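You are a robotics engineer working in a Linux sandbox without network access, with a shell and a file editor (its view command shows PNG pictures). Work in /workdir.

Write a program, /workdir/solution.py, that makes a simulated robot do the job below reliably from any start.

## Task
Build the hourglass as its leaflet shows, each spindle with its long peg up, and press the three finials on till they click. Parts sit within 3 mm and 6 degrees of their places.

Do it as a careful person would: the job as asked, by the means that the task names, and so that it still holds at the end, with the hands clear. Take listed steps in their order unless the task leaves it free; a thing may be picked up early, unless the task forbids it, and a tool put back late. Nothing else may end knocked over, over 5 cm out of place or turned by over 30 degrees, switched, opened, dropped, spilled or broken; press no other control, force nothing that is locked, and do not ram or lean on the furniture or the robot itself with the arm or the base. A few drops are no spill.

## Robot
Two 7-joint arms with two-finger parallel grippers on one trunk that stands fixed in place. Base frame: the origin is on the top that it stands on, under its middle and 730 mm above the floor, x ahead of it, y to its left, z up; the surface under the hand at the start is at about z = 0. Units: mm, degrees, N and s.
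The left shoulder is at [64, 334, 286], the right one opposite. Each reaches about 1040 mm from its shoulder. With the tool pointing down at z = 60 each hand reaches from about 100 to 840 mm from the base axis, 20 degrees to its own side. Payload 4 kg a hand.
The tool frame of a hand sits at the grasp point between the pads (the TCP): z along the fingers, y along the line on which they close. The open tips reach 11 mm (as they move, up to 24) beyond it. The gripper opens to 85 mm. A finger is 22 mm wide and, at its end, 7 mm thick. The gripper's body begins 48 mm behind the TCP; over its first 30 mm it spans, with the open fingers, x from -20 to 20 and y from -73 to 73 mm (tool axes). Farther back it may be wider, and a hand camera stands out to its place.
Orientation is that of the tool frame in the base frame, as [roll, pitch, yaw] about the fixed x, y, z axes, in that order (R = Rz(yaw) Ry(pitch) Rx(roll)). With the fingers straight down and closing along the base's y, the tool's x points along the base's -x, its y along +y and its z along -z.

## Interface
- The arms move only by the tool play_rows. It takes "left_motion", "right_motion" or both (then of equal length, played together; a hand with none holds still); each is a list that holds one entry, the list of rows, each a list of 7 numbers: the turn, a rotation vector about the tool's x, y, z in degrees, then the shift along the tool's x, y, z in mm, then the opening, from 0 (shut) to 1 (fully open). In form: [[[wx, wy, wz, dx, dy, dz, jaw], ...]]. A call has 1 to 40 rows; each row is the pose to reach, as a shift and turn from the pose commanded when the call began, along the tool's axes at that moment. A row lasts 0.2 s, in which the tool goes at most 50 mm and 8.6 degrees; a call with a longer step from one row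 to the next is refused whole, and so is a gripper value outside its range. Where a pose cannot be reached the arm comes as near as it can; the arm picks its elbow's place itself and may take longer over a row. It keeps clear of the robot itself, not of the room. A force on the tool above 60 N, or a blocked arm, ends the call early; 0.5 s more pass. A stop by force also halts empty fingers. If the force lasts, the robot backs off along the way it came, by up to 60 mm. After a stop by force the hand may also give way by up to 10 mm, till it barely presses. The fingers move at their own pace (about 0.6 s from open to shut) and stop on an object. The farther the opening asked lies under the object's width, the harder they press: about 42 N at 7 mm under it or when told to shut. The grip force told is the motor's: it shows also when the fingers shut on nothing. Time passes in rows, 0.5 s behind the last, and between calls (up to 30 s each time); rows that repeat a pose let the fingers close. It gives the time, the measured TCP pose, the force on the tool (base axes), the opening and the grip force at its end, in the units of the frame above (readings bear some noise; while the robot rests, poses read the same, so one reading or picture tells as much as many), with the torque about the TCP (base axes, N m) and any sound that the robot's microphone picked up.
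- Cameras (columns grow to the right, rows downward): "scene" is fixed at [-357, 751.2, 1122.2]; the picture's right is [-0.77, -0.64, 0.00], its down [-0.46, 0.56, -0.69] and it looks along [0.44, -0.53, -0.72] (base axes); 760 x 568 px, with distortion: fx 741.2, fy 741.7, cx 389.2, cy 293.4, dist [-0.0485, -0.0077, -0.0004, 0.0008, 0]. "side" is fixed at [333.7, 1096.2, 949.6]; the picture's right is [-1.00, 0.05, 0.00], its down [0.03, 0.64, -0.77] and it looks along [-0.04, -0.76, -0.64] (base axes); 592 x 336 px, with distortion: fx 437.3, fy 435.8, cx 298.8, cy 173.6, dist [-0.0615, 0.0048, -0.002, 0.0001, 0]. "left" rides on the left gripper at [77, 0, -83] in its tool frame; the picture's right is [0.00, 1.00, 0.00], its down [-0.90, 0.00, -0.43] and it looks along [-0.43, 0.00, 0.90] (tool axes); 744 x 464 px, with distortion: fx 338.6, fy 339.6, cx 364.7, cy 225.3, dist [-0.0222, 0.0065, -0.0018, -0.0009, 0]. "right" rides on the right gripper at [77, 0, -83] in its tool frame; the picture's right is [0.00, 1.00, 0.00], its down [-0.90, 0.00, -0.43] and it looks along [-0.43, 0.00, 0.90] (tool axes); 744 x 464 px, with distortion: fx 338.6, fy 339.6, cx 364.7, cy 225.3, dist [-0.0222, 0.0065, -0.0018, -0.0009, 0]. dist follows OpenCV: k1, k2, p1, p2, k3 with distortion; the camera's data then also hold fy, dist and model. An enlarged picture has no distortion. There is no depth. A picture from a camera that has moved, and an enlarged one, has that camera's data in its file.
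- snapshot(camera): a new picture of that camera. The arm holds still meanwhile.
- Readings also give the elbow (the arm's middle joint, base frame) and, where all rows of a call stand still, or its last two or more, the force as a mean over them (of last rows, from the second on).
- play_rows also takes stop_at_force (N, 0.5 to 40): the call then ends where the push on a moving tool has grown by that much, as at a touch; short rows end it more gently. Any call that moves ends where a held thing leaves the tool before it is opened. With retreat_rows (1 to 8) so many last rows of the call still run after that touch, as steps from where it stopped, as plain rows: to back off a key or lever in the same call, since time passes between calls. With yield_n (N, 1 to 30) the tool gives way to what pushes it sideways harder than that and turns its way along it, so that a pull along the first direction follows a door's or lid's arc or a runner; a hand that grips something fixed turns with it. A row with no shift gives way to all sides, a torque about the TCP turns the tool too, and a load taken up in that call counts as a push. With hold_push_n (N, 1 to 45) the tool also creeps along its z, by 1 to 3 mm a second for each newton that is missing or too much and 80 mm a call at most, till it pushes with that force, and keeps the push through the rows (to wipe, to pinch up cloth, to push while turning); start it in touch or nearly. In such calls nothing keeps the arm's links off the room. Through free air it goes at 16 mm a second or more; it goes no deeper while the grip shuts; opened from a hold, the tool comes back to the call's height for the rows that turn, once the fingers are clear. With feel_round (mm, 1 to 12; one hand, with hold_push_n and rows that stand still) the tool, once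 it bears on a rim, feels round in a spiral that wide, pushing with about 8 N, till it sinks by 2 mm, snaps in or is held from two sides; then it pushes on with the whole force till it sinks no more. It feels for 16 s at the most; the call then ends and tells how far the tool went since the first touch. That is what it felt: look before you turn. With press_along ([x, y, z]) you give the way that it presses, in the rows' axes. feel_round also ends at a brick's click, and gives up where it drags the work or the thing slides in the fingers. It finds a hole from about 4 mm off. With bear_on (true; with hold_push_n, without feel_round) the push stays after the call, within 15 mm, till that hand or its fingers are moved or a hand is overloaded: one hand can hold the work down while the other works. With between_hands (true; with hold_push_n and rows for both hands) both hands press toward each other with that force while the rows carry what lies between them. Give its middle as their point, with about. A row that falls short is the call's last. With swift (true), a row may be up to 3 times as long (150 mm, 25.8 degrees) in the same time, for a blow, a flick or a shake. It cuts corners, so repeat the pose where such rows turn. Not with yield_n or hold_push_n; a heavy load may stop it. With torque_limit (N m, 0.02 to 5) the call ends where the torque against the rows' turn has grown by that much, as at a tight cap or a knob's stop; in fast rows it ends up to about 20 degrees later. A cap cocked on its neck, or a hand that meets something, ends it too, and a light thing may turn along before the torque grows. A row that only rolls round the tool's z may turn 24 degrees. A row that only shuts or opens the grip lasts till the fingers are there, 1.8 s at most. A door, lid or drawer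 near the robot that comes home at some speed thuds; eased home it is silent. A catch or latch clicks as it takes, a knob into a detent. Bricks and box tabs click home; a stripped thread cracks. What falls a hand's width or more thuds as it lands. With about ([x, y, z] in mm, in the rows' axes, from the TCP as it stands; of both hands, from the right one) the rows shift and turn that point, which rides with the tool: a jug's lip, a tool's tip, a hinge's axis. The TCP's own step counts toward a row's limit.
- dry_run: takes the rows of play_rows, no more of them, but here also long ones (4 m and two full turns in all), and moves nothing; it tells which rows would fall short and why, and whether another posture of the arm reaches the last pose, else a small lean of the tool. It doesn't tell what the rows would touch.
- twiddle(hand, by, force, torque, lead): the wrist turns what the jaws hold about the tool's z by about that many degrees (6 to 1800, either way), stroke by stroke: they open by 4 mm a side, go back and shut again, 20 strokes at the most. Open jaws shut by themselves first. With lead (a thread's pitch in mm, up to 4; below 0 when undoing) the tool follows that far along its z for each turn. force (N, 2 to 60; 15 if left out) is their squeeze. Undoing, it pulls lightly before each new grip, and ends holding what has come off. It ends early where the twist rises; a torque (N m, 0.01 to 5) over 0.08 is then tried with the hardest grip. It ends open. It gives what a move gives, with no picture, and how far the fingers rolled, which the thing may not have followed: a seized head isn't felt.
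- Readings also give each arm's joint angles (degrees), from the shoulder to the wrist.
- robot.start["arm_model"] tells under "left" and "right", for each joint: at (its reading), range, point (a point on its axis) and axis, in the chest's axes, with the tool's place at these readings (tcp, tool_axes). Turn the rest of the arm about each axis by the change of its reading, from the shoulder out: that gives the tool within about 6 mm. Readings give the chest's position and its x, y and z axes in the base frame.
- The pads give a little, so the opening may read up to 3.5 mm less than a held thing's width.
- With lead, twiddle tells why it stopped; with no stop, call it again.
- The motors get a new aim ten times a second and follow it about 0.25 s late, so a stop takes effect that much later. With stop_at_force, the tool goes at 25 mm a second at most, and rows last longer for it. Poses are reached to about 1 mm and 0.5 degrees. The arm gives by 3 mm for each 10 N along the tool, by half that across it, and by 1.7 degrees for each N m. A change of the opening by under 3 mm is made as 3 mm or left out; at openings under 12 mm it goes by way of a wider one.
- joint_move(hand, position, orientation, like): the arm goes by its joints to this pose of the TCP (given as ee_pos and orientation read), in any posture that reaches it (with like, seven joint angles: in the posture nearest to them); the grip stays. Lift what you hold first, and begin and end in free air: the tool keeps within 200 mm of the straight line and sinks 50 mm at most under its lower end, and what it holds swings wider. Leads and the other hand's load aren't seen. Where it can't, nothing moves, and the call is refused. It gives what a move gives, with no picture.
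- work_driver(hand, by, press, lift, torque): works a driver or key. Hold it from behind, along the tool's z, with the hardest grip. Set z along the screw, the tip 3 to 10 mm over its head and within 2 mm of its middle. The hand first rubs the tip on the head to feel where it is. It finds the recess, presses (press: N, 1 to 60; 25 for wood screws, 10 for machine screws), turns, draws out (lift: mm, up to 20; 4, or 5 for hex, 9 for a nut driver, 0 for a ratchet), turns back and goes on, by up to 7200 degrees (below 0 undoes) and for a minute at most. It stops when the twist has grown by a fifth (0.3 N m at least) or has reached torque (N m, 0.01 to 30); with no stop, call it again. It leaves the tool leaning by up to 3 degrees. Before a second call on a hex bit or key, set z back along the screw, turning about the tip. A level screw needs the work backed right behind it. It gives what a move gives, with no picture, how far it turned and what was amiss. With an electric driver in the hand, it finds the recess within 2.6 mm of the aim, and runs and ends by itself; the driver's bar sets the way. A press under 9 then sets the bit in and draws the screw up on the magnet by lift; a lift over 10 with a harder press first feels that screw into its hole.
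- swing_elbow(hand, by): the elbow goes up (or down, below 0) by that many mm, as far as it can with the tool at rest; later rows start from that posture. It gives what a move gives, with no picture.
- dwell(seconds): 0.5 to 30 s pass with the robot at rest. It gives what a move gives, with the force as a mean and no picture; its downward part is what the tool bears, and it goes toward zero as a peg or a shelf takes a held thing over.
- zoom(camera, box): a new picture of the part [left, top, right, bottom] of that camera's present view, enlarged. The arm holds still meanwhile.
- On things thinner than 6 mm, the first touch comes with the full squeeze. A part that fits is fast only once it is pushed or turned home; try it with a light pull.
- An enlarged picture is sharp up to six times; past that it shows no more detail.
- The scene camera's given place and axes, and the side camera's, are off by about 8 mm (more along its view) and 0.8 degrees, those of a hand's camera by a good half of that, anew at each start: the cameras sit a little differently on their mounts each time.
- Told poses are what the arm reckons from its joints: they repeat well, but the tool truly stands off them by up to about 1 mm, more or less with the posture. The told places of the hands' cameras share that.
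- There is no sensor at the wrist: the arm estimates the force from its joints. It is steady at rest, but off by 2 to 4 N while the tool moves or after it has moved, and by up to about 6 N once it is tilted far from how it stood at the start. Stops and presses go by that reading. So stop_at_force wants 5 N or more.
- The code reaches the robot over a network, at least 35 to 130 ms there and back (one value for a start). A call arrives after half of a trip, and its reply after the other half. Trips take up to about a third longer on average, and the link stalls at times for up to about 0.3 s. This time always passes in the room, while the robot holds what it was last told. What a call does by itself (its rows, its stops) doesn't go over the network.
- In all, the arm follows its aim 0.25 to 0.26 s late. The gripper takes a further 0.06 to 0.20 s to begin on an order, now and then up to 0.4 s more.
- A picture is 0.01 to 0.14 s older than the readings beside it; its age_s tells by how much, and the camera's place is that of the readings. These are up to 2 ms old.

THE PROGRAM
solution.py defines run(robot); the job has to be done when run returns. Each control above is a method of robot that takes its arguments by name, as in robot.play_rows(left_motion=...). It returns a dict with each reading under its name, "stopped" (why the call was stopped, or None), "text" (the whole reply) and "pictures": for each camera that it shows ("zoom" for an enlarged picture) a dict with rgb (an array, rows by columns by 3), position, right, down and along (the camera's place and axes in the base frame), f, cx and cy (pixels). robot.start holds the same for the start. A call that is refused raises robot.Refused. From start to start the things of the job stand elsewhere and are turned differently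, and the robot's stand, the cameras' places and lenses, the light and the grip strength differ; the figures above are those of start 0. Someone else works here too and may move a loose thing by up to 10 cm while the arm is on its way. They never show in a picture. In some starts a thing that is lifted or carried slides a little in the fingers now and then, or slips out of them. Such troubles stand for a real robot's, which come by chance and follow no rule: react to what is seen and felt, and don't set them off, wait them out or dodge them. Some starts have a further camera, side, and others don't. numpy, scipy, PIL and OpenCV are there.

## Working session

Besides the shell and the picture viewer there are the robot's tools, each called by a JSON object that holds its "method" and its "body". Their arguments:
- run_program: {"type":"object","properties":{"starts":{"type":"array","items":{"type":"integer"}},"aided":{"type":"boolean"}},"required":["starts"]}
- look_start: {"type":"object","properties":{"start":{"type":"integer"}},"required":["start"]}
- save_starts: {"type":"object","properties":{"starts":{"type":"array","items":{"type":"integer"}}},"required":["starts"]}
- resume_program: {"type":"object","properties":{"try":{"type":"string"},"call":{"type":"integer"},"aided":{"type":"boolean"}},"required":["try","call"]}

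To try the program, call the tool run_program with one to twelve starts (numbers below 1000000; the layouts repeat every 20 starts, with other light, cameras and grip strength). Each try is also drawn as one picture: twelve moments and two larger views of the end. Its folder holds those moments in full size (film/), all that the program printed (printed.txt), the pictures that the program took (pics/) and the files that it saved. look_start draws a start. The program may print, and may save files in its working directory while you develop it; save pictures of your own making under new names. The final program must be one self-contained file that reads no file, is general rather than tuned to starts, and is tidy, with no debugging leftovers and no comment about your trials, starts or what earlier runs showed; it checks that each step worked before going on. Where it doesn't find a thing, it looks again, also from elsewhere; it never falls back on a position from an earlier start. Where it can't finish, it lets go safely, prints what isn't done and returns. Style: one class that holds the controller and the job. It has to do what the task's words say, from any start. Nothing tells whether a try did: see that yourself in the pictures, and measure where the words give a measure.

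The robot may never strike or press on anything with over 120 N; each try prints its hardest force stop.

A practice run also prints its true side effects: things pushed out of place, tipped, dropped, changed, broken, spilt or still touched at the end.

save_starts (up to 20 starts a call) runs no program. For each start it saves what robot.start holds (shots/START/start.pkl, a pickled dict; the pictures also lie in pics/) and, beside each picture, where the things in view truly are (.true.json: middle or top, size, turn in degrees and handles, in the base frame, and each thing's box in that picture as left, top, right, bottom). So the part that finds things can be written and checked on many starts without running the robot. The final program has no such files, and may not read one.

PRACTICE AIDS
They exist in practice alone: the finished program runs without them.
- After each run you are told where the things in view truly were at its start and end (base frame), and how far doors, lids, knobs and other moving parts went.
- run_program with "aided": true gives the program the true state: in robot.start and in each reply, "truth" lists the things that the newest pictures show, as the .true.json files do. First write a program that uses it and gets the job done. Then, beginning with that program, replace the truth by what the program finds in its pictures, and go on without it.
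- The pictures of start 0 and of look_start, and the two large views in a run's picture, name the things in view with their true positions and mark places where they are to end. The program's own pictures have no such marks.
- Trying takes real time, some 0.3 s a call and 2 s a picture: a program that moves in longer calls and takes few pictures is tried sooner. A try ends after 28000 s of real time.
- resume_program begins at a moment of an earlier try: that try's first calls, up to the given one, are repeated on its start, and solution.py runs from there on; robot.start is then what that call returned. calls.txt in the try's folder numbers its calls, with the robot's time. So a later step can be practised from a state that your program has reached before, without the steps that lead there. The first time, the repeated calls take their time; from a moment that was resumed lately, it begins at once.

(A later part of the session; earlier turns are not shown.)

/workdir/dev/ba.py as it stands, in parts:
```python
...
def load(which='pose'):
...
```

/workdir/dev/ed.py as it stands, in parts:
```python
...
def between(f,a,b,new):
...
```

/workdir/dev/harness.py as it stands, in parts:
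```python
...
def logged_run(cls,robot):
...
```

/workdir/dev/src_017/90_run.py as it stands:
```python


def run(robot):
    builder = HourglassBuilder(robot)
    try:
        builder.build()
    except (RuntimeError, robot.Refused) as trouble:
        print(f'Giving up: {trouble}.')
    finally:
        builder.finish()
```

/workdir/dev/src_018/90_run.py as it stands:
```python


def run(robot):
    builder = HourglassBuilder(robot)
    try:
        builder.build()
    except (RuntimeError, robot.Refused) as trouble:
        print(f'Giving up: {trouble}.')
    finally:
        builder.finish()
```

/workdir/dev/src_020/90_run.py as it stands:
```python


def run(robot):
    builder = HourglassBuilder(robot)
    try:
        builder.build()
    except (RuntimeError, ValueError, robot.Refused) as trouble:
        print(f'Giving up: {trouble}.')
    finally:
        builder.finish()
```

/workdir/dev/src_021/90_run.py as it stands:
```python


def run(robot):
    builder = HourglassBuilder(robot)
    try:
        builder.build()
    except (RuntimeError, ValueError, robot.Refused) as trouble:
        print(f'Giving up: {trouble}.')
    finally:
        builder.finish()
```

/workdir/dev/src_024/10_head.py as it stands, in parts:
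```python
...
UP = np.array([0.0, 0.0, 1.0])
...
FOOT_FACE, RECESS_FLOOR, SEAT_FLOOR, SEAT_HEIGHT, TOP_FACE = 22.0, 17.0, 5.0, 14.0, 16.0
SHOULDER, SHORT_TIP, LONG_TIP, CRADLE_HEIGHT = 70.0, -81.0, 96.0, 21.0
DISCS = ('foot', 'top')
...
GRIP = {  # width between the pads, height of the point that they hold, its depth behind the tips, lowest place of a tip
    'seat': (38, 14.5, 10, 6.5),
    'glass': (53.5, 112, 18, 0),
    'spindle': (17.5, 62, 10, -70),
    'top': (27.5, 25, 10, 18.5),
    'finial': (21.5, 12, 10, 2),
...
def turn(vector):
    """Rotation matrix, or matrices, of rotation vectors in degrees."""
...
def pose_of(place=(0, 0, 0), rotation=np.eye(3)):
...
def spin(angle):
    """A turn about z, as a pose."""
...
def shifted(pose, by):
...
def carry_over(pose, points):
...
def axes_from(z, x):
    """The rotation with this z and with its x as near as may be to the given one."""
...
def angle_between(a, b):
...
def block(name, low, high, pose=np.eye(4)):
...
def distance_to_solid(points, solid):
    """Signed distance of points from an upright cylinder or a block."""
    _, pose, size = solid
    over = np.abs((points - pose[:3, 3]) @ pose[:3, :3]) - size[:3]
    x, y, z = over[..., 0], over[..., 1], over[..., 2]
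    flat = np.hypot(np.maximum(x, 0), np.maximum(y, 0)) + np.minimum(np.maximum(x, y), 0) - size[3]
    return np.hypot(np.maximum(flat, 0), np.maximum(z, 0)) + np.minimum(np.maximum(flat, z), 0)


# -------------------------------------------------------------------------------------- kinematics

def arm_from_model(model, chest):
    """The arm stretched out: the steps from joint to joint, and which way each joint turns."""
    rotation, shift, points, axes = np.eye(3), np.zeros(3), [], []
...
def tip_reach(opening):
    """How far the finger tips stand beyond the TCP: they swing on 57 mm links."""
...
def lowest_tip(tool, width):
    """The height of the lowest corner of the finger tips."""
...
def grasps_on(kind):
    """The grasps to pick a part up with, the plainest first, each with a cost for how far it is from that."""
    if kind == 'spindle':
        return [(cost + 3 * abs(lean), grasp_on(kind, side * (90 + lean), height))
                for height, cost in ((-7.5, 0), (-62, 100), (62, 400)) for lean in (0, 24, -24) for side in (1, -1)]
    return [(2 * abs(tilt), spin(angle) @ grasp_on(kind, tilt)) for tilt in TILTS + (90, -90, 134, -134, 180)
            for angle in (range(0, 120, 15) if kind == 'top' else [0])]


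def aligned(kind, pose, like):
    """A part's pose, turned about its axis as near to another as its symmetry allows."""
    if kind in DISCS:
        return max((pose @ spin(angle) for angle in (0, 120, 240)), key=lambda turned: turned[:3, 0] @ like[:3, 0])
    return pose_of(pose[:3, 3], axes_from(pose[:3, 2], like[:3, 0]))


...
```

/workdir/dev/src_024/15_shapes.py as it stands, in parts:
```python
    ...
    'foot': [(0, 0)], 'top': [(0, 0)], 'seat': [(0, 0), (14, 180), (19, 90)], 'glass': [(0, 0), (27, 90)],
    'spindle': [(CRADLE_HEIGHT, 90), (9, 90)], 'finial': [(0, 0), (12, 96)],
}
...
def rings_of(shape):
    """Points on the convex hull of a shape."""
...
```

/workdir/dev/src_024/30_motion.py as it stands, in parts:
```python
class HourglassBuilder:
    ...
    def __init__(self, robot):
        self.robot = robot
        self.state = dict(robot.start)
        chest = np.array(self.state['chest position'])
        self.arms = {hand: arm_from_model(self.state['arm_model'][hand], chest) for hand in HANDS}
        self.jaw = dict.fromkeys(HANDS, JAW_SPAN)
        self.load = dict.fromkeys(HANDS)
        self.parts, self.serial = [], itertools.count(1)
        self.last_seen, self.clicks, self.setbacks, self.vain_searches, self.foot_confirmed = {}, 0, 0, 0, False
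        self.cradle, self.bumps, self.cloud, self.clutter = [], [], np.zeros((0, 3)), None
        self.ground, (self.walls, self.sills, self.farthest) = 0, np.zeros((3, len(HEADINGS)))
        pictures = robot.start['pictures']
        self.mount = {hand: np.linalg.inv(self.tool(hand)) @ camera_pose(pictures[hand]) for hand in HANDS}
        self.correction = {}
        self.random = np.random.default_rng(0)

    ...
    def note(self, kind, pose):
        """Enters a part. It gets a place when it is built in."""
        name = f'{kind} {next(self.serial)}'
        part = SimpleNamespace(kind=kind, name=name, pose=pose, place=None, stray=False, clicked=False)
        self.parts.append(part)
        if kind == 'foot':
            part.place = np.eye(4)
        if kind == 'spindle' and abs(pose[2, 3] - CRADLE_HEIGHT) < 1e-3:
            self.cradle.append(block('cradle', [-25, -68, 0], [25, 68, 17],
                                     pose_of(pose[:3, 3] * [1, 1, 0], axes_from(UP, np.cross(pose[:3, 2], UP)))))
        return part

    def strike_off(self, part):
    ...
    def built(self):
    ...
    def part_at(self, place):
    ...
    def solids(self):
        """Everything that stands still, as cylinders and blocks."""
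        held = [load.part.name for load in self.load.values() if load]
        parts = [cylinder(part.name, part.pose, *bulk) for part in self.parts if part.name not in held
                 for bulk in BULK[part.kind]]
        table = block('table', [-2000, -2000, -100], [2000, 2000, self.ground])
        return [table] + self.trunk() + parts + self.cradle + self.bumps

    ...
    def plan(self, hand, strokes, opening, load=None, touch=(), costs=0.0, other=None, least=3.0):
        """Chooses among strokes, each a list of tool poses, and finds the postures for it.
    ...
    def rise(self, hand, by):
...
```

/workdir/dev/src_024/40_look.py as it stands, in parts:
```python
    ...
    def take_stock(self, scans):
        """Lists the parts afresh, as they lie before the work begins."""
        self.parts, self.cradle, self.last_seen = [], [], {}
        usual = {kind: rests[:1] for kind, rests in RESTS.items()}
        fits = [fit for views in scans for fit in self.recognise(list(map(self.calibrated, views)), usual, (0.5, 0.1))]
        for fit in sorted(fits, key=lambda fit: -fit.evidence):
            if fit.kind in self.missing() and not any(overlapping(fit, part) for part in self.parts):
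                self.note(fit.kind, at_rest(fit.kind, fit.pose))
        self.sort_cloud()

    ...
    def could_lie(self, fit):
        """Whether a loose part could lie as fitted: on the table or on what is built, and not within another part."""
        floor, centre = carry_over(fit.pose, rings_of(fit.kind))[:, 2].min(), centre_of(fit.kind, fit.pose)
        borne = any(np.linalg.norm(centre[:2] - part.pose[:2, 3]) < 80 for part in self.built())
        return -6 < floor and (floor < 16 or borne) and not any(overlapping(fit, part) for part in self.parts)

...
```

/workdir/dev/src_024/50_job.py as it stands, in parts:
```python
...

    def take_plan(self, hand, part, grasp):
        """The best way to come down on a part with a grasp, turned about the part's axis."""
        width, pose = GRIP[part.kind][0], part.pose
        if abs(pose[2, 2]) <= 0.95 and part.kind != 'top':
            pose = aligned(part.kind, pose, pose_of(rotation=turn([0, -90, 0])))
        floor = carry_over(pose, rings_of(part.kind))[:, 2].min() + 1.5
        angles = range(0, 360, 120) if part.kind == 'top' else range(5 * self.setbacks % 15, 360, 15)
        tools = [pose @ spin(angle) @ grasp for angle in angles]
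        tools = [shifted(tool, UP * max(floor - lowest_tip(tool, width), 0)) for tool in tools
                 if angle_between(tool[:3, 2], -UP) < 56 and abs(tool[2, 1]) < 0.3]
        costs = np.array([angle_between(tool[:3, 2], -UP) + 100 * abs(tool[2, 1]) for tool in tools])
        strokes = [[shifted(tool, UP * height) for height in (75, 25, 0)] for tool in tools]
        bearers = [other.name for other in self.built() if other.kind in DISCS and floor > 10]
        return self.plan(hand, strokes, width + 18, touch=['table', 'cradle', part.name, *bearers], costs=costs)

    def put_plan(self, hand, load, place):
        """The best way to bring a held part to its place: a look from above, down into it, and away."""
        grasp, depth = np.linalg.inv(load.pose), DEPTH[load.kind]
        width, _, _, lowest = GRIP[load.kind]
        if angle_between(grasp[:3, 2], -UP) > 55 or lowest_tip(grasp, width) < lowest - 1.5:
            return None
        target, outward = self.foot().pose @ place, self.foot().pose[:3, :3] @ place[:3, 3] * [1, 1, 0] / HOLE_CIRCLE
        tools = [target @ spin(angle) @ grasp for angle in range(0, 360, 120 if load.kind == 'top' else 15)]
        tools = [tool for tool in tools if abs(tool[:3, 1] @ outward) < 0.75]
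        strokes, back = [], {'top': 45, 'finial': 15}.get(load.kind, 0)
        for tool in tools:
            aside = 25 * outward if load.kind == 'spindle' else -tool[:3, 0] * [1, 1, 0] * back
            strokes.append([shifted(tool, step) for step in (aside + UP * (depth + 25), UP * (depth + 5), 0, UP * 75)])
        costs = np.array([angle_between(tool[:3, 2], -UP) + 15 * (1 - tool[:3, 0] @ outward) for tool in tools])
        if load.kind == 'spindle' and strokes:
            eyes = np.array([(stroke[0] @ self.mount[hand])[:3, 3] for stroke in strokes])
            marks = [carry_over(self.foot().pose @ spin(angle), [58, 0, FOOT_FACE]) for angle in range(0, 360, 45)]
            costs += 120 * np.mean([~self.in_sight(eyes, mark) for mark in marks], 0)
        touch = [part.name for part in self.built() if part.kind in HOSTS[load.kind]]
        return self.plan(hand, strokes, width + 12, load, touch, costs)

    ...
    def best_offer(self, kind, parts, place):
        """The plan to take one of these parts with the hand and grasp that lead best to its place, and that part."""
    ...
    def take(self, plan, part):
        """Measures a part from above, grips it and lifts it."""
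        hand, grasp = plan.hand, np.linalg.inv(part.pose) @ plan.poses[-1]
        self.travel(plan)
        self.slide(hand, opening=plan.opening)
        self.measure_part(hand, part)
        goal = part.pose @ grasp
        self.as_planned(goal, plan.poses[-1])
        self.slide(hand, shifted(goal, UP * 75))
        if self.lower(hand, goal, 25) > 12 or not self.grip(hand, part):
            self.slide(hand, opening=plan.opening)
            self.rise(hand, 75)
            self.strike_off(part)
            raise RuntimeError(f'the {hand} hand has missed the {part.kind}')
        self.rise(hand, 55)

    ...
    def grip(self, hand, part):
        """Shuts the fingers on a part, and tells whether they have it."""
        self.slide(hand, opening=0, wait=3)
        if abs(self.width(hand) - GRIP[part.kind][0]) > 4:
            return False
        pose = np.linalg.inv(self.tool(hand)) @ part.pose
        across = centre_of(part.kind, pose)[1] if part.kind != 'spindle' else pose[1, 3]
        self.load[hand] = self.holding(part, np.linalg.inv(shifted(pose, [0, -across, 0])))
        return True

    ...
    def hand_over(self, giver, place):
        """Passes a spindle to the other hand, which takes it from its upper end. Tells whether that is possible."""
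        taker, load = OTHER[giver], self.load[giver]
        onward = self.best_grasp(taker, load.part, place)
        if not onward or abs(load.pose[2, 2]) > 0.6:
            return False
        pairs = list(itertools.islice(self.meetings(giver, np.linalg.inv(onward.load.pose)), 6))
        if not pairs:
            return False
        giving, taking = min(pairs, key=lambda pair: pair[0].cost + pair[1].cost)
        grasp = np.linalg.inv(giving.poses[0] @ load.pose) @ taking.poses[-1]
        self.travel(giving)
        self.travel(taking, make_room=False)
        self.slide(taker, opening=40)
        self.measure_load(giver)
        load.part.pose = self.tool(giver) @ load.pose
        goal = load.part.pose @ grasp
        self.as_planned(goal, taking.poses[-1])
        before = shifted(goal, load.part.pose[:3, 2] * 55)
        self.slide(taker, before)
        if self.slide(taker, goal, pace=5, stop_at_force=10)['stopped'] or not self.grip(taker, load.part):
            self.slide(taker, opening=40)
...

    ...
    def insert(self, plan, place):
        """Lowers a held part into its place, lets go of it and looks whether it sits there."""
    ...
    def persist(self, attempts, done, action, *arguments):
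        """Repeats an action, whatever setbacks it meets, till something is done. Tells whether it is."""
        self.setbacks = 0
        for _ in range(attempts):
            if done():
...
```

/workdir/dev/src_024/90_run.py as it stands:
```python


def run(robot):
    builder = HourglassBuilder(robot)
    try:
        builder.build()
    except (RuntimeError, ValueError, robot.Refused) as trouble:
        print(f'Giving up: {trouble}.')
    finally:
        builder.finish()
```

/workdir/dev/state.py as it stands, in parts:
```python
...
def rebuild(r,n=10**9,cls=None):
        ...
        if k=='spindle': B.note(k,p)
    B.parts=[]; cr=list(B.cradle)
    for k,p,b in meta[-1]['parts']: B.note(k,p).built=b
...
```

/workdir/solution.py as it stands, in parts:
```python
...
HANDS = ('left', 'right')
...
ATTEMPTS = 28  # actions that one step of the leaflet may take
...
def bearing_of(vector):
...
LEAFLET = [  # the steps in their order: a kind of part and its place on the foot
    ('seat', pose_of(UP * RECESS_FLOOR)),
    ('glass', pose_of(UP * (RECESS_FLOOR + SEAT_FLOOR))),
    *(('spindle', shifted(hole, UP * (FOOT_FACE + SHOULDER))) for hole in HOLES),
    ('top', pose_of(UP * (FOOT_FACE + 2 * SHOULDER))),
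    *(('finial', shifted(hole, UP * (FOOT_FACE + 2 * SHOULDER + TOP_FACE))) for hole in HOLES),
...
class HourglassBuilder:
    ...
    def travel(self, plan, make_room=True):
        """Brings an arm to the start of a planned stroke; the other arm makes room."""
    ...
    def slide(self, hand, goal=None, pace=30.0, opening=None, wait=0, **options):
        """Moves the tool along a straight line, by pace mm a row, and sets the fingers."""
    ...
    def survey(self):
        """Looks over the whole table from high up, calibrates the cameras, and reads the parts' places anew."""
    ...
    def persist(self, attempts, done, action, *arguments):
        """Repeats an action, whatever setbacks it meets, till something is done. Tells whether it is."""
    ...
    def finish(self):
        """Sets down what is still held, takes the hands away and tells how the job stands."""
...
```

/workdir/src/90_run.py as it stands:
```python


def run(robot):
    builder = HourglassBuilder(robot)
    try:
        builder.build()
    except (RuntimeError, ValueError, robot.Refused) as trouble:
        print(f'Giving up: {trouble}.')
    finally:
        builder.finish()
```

```bash
cd /workdir && cat > /tmp/e2.py <<'EOF'
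import sys
sys.path.insert(0,'/workdir/dev'); from ed import *
sub('10', "SHOULDER, SHORT_TIP, LONG_TIP, CRADLE_HEIGHT = 70.0, -81.0, 96.0, 21.0",
          "SHOULDER, SHORT_TIP, LONG_TIP, PEG_WIDTH, CRADLE_HEIGHT = 70.0, -81.0, 96.0, 9.8, 21.0")
sub('10', '''    return np.hypot(np.maximum(flat, 0), np.maximum(z, 0)) + np.minimum(np.maximum(flat, z), 0)
''', '''    return np.hypot(np.maximum(flat, 0), np.maximum(z, 0)) + np.minimum(np.maximum(flat, z), 0)


def top_of(solid):
    _, pose, size = solid
    return pose[2, 3] + np.abs(pose[2, :3]) @ size[:3] + np.hypot(*pose[2, :2]) * size[3]
''')
sub('10', '''                for height, cost in ((-7.5, 0), (-62, 100), (62, 400)) for lean in (0, 24, -24) for side in (1, -1)]
''', '''                for height, cost in ((-7.5, 0), (-62, 100), (62, 400), (87, 480))
                for lean in (0, 24, -24) for side in (1, -1)]
''')
sub('10', '''def aligned(kind, pose, like):''', '''def width_for(kind, grasp):
    """The width of a part between the pads; a spindle may be taken by its long peg."""
    by_peg = kind == 'spindle' and carry_over(grasp, [0, 0, 14])[2] > SHOULDER + 8
    return PEG_WIDTH if by_peg else GRIP[kind][0]


def aligned(kind, pose, like):''')
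sub('15', "'spindle': [(CRADLE_HEIGHT, 90), (9, 90)]", "'spindle': [(CRADLE_HEIGHT, 90), (9, 90), (12, 90)]")
sub('30', "self.cradle, self.bumps, self.cloud, self.clutter = [], [], np.zeros((0, 3)), None",
          "self.rails, self.bumps, self.misses, self.cloud, self.clutter = [], [], [], np.zeros((0, 3)), None")
sub('30', '''"""Enters a part. It gets a place when it is built in."""''',
          '''"""Enters a part; it gets a place when it is built in. A spindle in the cradle tells where the rails are."""''')
between('30', "            self.cradle.append(block(", "        return part\n", '''            notches = pose_of(pose[:3, 3] * [1, 1, 0], axes_from(UP, pose[:3, 2]))
            self.rails = [rail for rail in self.rails if distance_to_solid(notches[:3, 3], rail) > 35]
            self.rails += [block('rail', [58 * side, -25, 0], [68 * side, 25, 17], notches) for side in (1, -1)]
''')
sub('30', "parts + self.cradle + self.bumps", "parts + self.rails + self.bumps")
sub('40', "self.parts, self.cradle, self.last_seen = [], [], {}", "self.parts, self.rails, self.last_seen = [], [], {}")
sub('40', '''        """Whether a loose part could lie as fitted: on the table or on what is built, and not within another part."""''',
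 '''        """Whether a loose part could lie as fitted: on the table, the cradle or what is built, and not in a part."""''')
sub('40', '''        borne = any(np.linalg.norm(centre[:2] - part.pose[:2, 3]) < 80 for part in self.built())
''', '''        bearers = [part.pose for part in self.built()] + [pose for _, pose, _ in self.rails if floor < 36]
        borne = any(np.linalg.norm(centre[:2] - pose[:2, 3]) < 80 for pose in bearers)
''')
between('50', "    def take_plan(", "    def put_plan(", '''    def take_plan(self, hand, part, grasp):
        """The best way to come down on a part with a grasp, turned about the part's axis. It shuns what has missed."""
        width, pose = width_for(part.kind, grasp), part.pose
        if abs(pose[2, 2]) <= 0.95 and part.kind != 'top':
            pose = aligned(part.kind, pose, pose_of(rotation=turn([0, -90, 0])))
        floor = carry_over(pose, rings_of(part.kind))[:, 2].min() + 1.5
        angles = range(0, 360, 120) if part.kind == 'top' else range(5 * self.setbacks % 15, 360, 15)
        tools = [pose @ spin(angle) @ grasp for angle in angles]
        tools = [shifted(tool, UP * max(floor - lowest_tip(tool, width), 0)) for tool in tools
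                 if angle_between(tool[:3, 2], -UP) < 56 and abs(tool[2, 1]) < 0.3 and self.misses_like(tool) < 2]
        costs = np.array([angle_between(tool[:3, 2], -UP) + 100 * abs(tool[2, 1]) + 500 * self.misses_like(tool)
                          for tool in tools])
        strokes = [[shifted(tool, UP * height) for height in (75, 25, 0)] for tool in tools]
        touch = ['table', part.name] + [solid[0] for solid in self.solids() if top_of(solid) < floor + 1]
        return next(filter(None, (self.plan(hand, strokes, width + play, None, touch, costs) for play in (18, 8))), None)

    def misses_like(self, tool):
        """How often the fingers have missed a part at about this place and along this line."""
        return sum(np.linalg.norm((miss - tool)[:3, 3]) < 20 and abs(miss[:3, 1] @ tool[:3, 1]) > 0.9
                   for miss in self.misses)

''')
sub('50', '''            self.rise(hand, 75)
            self.strike_off(part)
            raise RuntimeError(f'the {hand} hand has missed the {part.kind}')''', '''            self.rise(hand, 75)
            self.strike_off(part)
            self.misses.append(goal)
            raise RuntimeError(f'the {hand} hand has missed the {part.kind}')''')
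sub('50', '''        if abs(self.width(hand) - GRIP[part.kind][0]) > 4:
            return False
        pose = np.linalg.inv(self.tool(hand)) @ part.pose
''', '''        pose = np.linalg.inv(self.tool(hand)) @ part.pose
        if abs(self.width(hand) - width_for(part.kind, np.linalg.inv(pose))) > 4:
            return False
''')
sub('50', '''        if not onward or abs(load.pose[2, 2]) > 0.6:''', '''        if not onward or abs(load.pose[2, 2]) > 0.6 or np.linalg.inv(load.pose)[2, 3] > 30:''')
sub('50', "        self.setbacks = 0\n", "        self.setbacks, self.misses = 0, []\n")
EOF
python /tmp/e2.py; sed -i 's/B\.cradle/B.rails/g' dev/state.py; awk 'length>120{print FILENAME": "FNR}' src/*.py; sed -n 50,64p src/30_motion.py
```

```text
src/50_job.py: 18

    def note(self, kind, pose):
        """Enters a part; it gets a place when it is built in. A spindle in the cradle tells where the rails are."""
        name = f'{kind} {next(self.serial)}'
        part = SimpleNamespace(kind=kind, name=name, pose=pose, place=None, stray=False, clicked=False)
        self.parts.append(part)
        if kind == 'foot':
            part.place = np.eye(4)
        if kind == 'spindle' and abs(pose[2, 3] - CRADLE_HEIGHT) < 1e-3:
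            notches = pose_of(pose[:3, 3] * [1, 1, 0], axes_from(UP, pose[:3, 2]))
            self.rails = [rail for rail in self.rails if distance_to_solid(notches[:3, 3], rail) > 35]
            self.rails += [block('rail', [58 * side, -25, 0], [68 * side, 25, 17], notches) for side in (1, -1)]
        return part

    def strike_off(self, part):
```

```bash
cd /workdir && cat > /tmp/e3.py <<'EOF'
import sys
sys.path.insert(0,'/workdir/dev'); from ed import *
between('50', "        touch = ['table', part.name] + [solid", "    def misses_like", '''        touch = ['table', part.name] + [other.name for other in self.built() if other.kind in DISCS and floor > 10]
        touch += [solid[0] for solid in self.solids() if top_of(solid) < floor + 1]
        plans = (self.plan(hand, strokes, width + play, touch=touch, costs=costs) for play in (18, 8))
        return next(filter(None, plans), None)

''')
EOF
python /tmp/e3.py; awk 'length>120{print FILENAME": "FNR}' src/*.py; dev/build.sh src/90_run.py
cat > dev/t35.py <<'EOF'
# offers for spindles lying in awkward ways in the cradle
from state import *
import io,contextlib
B=rebuild('025_start94',246); C=S.pose_of([290,-145,0])@S.spin(-121)
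print(len(B.rails),[ (p.kind,p.pose[:3,3]) for p in B.parts if p.kind=='spindle'])
place=[pl for k,pl in S.LEAFLET if k=='spindle' and not B.part_at(pl)][0]
base=[p for p in B.parts if not(p.kind=='spindle' and p.place is None)]; rails=list(B.rails)
def sp(x,y,z,yaw,tilt=90): return C@S.pose_of([x,y,z],S.turn([0,0,yaw])@S.turn([0,tilt,0]))
cases={'along rail out':([],sp(-60,-45,12,175)),'along rail mid':([],sp(0,-49,12,180)),'along rail short out':([],sp(20,-49,12,180)),
 'outside rail':([],sp(0,-77,9,0)),'slot beside':([sp(50,0,21,90)],sp(25,0,21,90)),'slot beside anti':([sp(50,0,21,90)],sp(25,0,21,270)),'slot between':([sp(50,0,21,90),sp(0,0,21,90)],sp(25,0,21,90)),
 'across two':([sp(50,0,21,90),sp(0,0,21,90)],sp(20,10,38,20)),'diag':([],sp(0,0,21,60)),'diag posts':([],sp(0,0,26,70)),'over rail':([],sp(0,60,23,90,80)),'plain':([sp(50,0,21,90),sp(0,0,21,90)],sp(-50,0,21,90))}
for name,(others,pose) in cases.items():
    out=[]
    for sb in (1,3,6):
        B.parts=list(base); B.rails=list(rails)
        for o in others: B.note('spindle',o)
        p=B.note('spindle',pose); B.setbacks=sb; t=time.process_time()
        o=B.best_offer('spindle',[p],place)
        out.append(o and (o[0].hand,round(S.carry_over(np.linalg.inv(p.pose)@o[0].poses[-1],[0,0,14])[2]),o[0].opening,round(o[0].cost),f'{time.process_time()-t:.0f}s'))
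    print(name,out,flush=True)
EOF
python dev/t35.py
```

```text
6 [('spindle', array([ 436.52, -542.19,   92.29])), ('spindle', array([ 359.41, -530.79,   92.29]))]
along rail out [('left', 62, 35.5, 76, '3s'), ('left', -62, 35.5, 175, '5s'), ('left', -7, 35.5, 166, '5s')]
along rail mid [None, ('left', -7, 35.5, 169, '3s'), ('left', -7, 35.5, 167, '5s')]
along rail short out [None, ('left', -7, 35.5, 181, '4s'), ('left', -7, 35.5, 160, '5s')]
outside rail [None, None, ('left', -7, 35.5, 149, '3s')]
slot beside [None, None, ('left', 87, 17.8, 155, '7s')]
slot beside anti [None, ('left', 87, 27.8, 167, '8s'), ('left', 87, 17.8, 156, '7s')]
slot between [None, None, ('left', 87, 17.8, 199, '7s')]
across two [('left', -8, 35.5, 71, '2s'), ('left', -8, 35.5, 53, '1s'), ('left', -8, 35.5, 69, '1s')]
diag [('left', -8, 35.5, 71, '1s'), ('left', -8, 35.5, 59, '1s'), ('left', -8, 35.5, 116, '4s')]
diag posts [('left', -7, 35.5, 72, '2s'), ('left', -7, 35.5, 78, '1s'), ('left', -7, 35.5, 106, '4s')]
over rail [('left', -61, 35.5, 74, '3s'), ('left', -61, 35.5, 65, '3s'), ('left', -61, 35.5, 87, '4s')]
plain [('left', -7, 35.5, 99, '5s'), ('left', -8, 35.5, 85, '1s'), ('left', -8, 35.5, 112, '4s')]
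```

```bash
cd /workdir && cat > /tmp/e4.py <<'EOF'
import sys
sys.path.insert(0,'/workdir/dev'); from ed import *
sub('30', "[58 * side, -25, 0], [68 * side, 25, 17]", "[58 * side, -21, 0], [68 * side, 21, 17]")
between('50', "        angles = range(0, 360, 120) if part.kind == 'top' else range(5", "    def misses_like", '''        touch = ['table', part.name] + [other.name for other in self.built() if other.kind in DISCS and floor > 10]
        touch += [solid[0] for solid in self.solids() if top_of(solid) < floor + 1]
        angles = range(0, 360, 120) if part.kind == 'top' else range(5 * self.setbacks % 15, 360, 15)
        tools = [pose @ spin(angle) @ grasp for angle in angles]
        tools = [shifted(tool, UP * max(floor - lowest_tip(tool, width), 0)) for tool in tools
                 if angle_between(tool[:3, 2], -UP) < 56 and abs(tool[2, 1]) < 0.3]
        tools = [tool for tool in tools if self.shuts_freely(tool, width, touch) and self.misses_like(tool) < 2]
        costs = np.array([angle_between(tool[:3, 2], -UP) + 100 * abs(tool[2, 1]) + 500 * self.misses_like(tool)
                          for tool in tools])
        strokes = [[shifted(tool, UP * height) for height in (75, 25, 0)] for tool in tools]
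        plans = (self.plan(hand, strokes, width + play, touch=touch, costs=costs) for play in (18, 8))
        return next(filter(None, plans), None)

    def shuts_freely(self, tool, width, touch):
        """Whether nothing but the things named comes between the fingers as they shut to this width."""
        tips = carry_over(tool, [[0, side * (width / 2 + 6), tip_reach(width) - 2] for side in (1, -1)])
        return all(distance_to_solid(tips, solid).min() > 4.5 for solid in self.solids() if solid[0] not in touch)

''')
EOF
python /tmp/e4.py; awk 'length>120{print FILENAME": "FNR}' src/*.py; dev/build.sh src/90_run.py; python dev/t35.py
```

```text
6 [('spindle', array([ 436.52, -542.19,   92.29])), ('spindle', array([ 359.41, -530.79,   92.29]))]
along rail out [('left', 62, 35.5, 65, '1s'), ('left', 62, 35.5, 73, '0s'), ('left', 62, 35.5, 96, '1s')]
along rail mid [('left', 87, 27.8, 108, '1s'), ('left', 87, 27.8, 133, '1s'), ('left', 87, 27.8, 128, '1s')]
along rail short out [None, ('left', -62, 35.5, 153, '1s'), ('left', -62, 35.5, 148, '1s')]
outside rail [('left', 87, 27.8, 131, '1s'), ('left', 87, 27.8, 107, '1s'), ('left', 87, 27.8, 177, '1s')]
slot beside [None, None, ('left', 87, 17.8, 208, '1s')]
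slot beside anti [None, ('left', 87, 27.8, 180, '2s'), ('left', 87, 17.8, 187, '1s')]
slot between [None, None, ('left', 87, 17.8, 175, '1s')]
across two [('left', -8, 35.5, 75, '2s'), ('left', -8, 35.5, 71, '2s'), ('left', -8, 35.5, 76, '1s')]
diag [('left', -8, 35.5, 75, '1s'), ('left', -8, 35.5, 66, '2s'), ('left', -8, 35.5, 137, '4s')]
diag posts [('left', -7, 35.5, 72, '1s'), ('left', -7, 35.5, 93, '2s'), ('left', -7, 35.5, 110, '4s')]
over rail [('left', -61, 35.5, 82, '2s'), ('left', -61, 35.5, 66, '2s'), ('left', -61, 35.5, 90, '2s')]
plain [('left', -7, 35.5, 95, '2s'), ('left', -8, 35.5, 119, '5s'), ('left', -8, 35.5, 135, '5s')]
```

```bash
cd /workdir && cat > dev/job3.py <<'EOF'

class DropTest(Dev):
    def held(self): return next((h for h in HANDS if self.load[h]),None)
    def ready(self):
        h=self.held()
        return bool(h) and abs(self.load[h].pose[2,2])<.6 and np.linalg.inv(self.load[h].pose)[2,3]<30
    def drop(self,hand):
        load=self.load[hand]; R=self.rng
        for _ in range(40):
            yaw=[R.normal(0,8),R.normal(90,15),R.uniform(0,180)][R.integers(3)]+180*R.integers(2)
            pose=self.C@pose_of([*R.normal(0,35,2),R.uniform(60,105)],turn([0,0,yaw])@turn([0,90+R.normal(0,12),0]))
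            tools=[[t] for a in range(0,360,20) if (t:=pose@spin(a)@np.linalg.inv(load.pose))[2,2]<-.8]
            if plan:=self.plan(hand,tools,50,load,least=10):
                self.travel(plan); self.load[hand]=None; self.slide(hand,opening=45,wait=3)
                load.part.pose=self.tool(hand)@load.pose; self.strike_off(load.part); print('DROPPED',pose[:3,3],yaw); return
        raise RuntimeError('no drop')
    def note(self,kind,pose):
        if kind=='spindle' and hasattr(self,'C'):
            p=np.linalg.inv(self.C)@pose; print('   LIES',p[:3,3].round(),'yaw',round(bearing_of(p[:3,2])),'tilt',round(angle_between(p[:3,2],UP)))
        return super().note(kind,pose)
    def job(self):
        self.rng=np.random.default_rng(int(abs(self.robot.start['left_joint angles'][0])*100)+int(self.robot.start['pictures']['left']['f']*10))
        self.survey(); sp=[p.pose for p in self.parts if p.kind=='spindle']
        self.C=pose_of(np.mean([p[:3,3] for p in sp],0)*[1,1,0],axes_from(UP,sp[0][:3,2])); out=[]
        for kind,place in LEAFLET[2:5]:
            for n in range(4):
                ok=self.persist(ATTEMPTS-4,lambda:self.ready() or self.vain_searches>2,self.advance,kind,place) and self.ready()
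                print('RECOVERED',ok,self.setbacks); out.append(self.setbacks if ok else 'X')
                if not ok or self.n>620: break
                if n<3: self.persist(2,lambda:not self.held(),self.drop,self.held())
            if not ok or self.n>620: break
            self.persist(ATTEMPTS,lambda:self.part_at(place) or self.vain_searches>2,self.advance,kind,place); out.append('|')
            if not self.part_at(place): out.append('notplaced'); break
        self.finish()
        return ' '.join(map(str,out))+f" calls {self.n}"
def run(robot): logged_run(DropTest,robot)
EOF
dev/build.sh dev/harness.py dev/job1.py; cat dev/build.sh; cat src/[1-8]*.py dev/harness.py dev/job1.py dev/job3.py > solution.py; python -c "import solution"
```

```text
#!/bin/bash
cd /workdir; cat src/[1-8]*.py "$@" > solution.py
```

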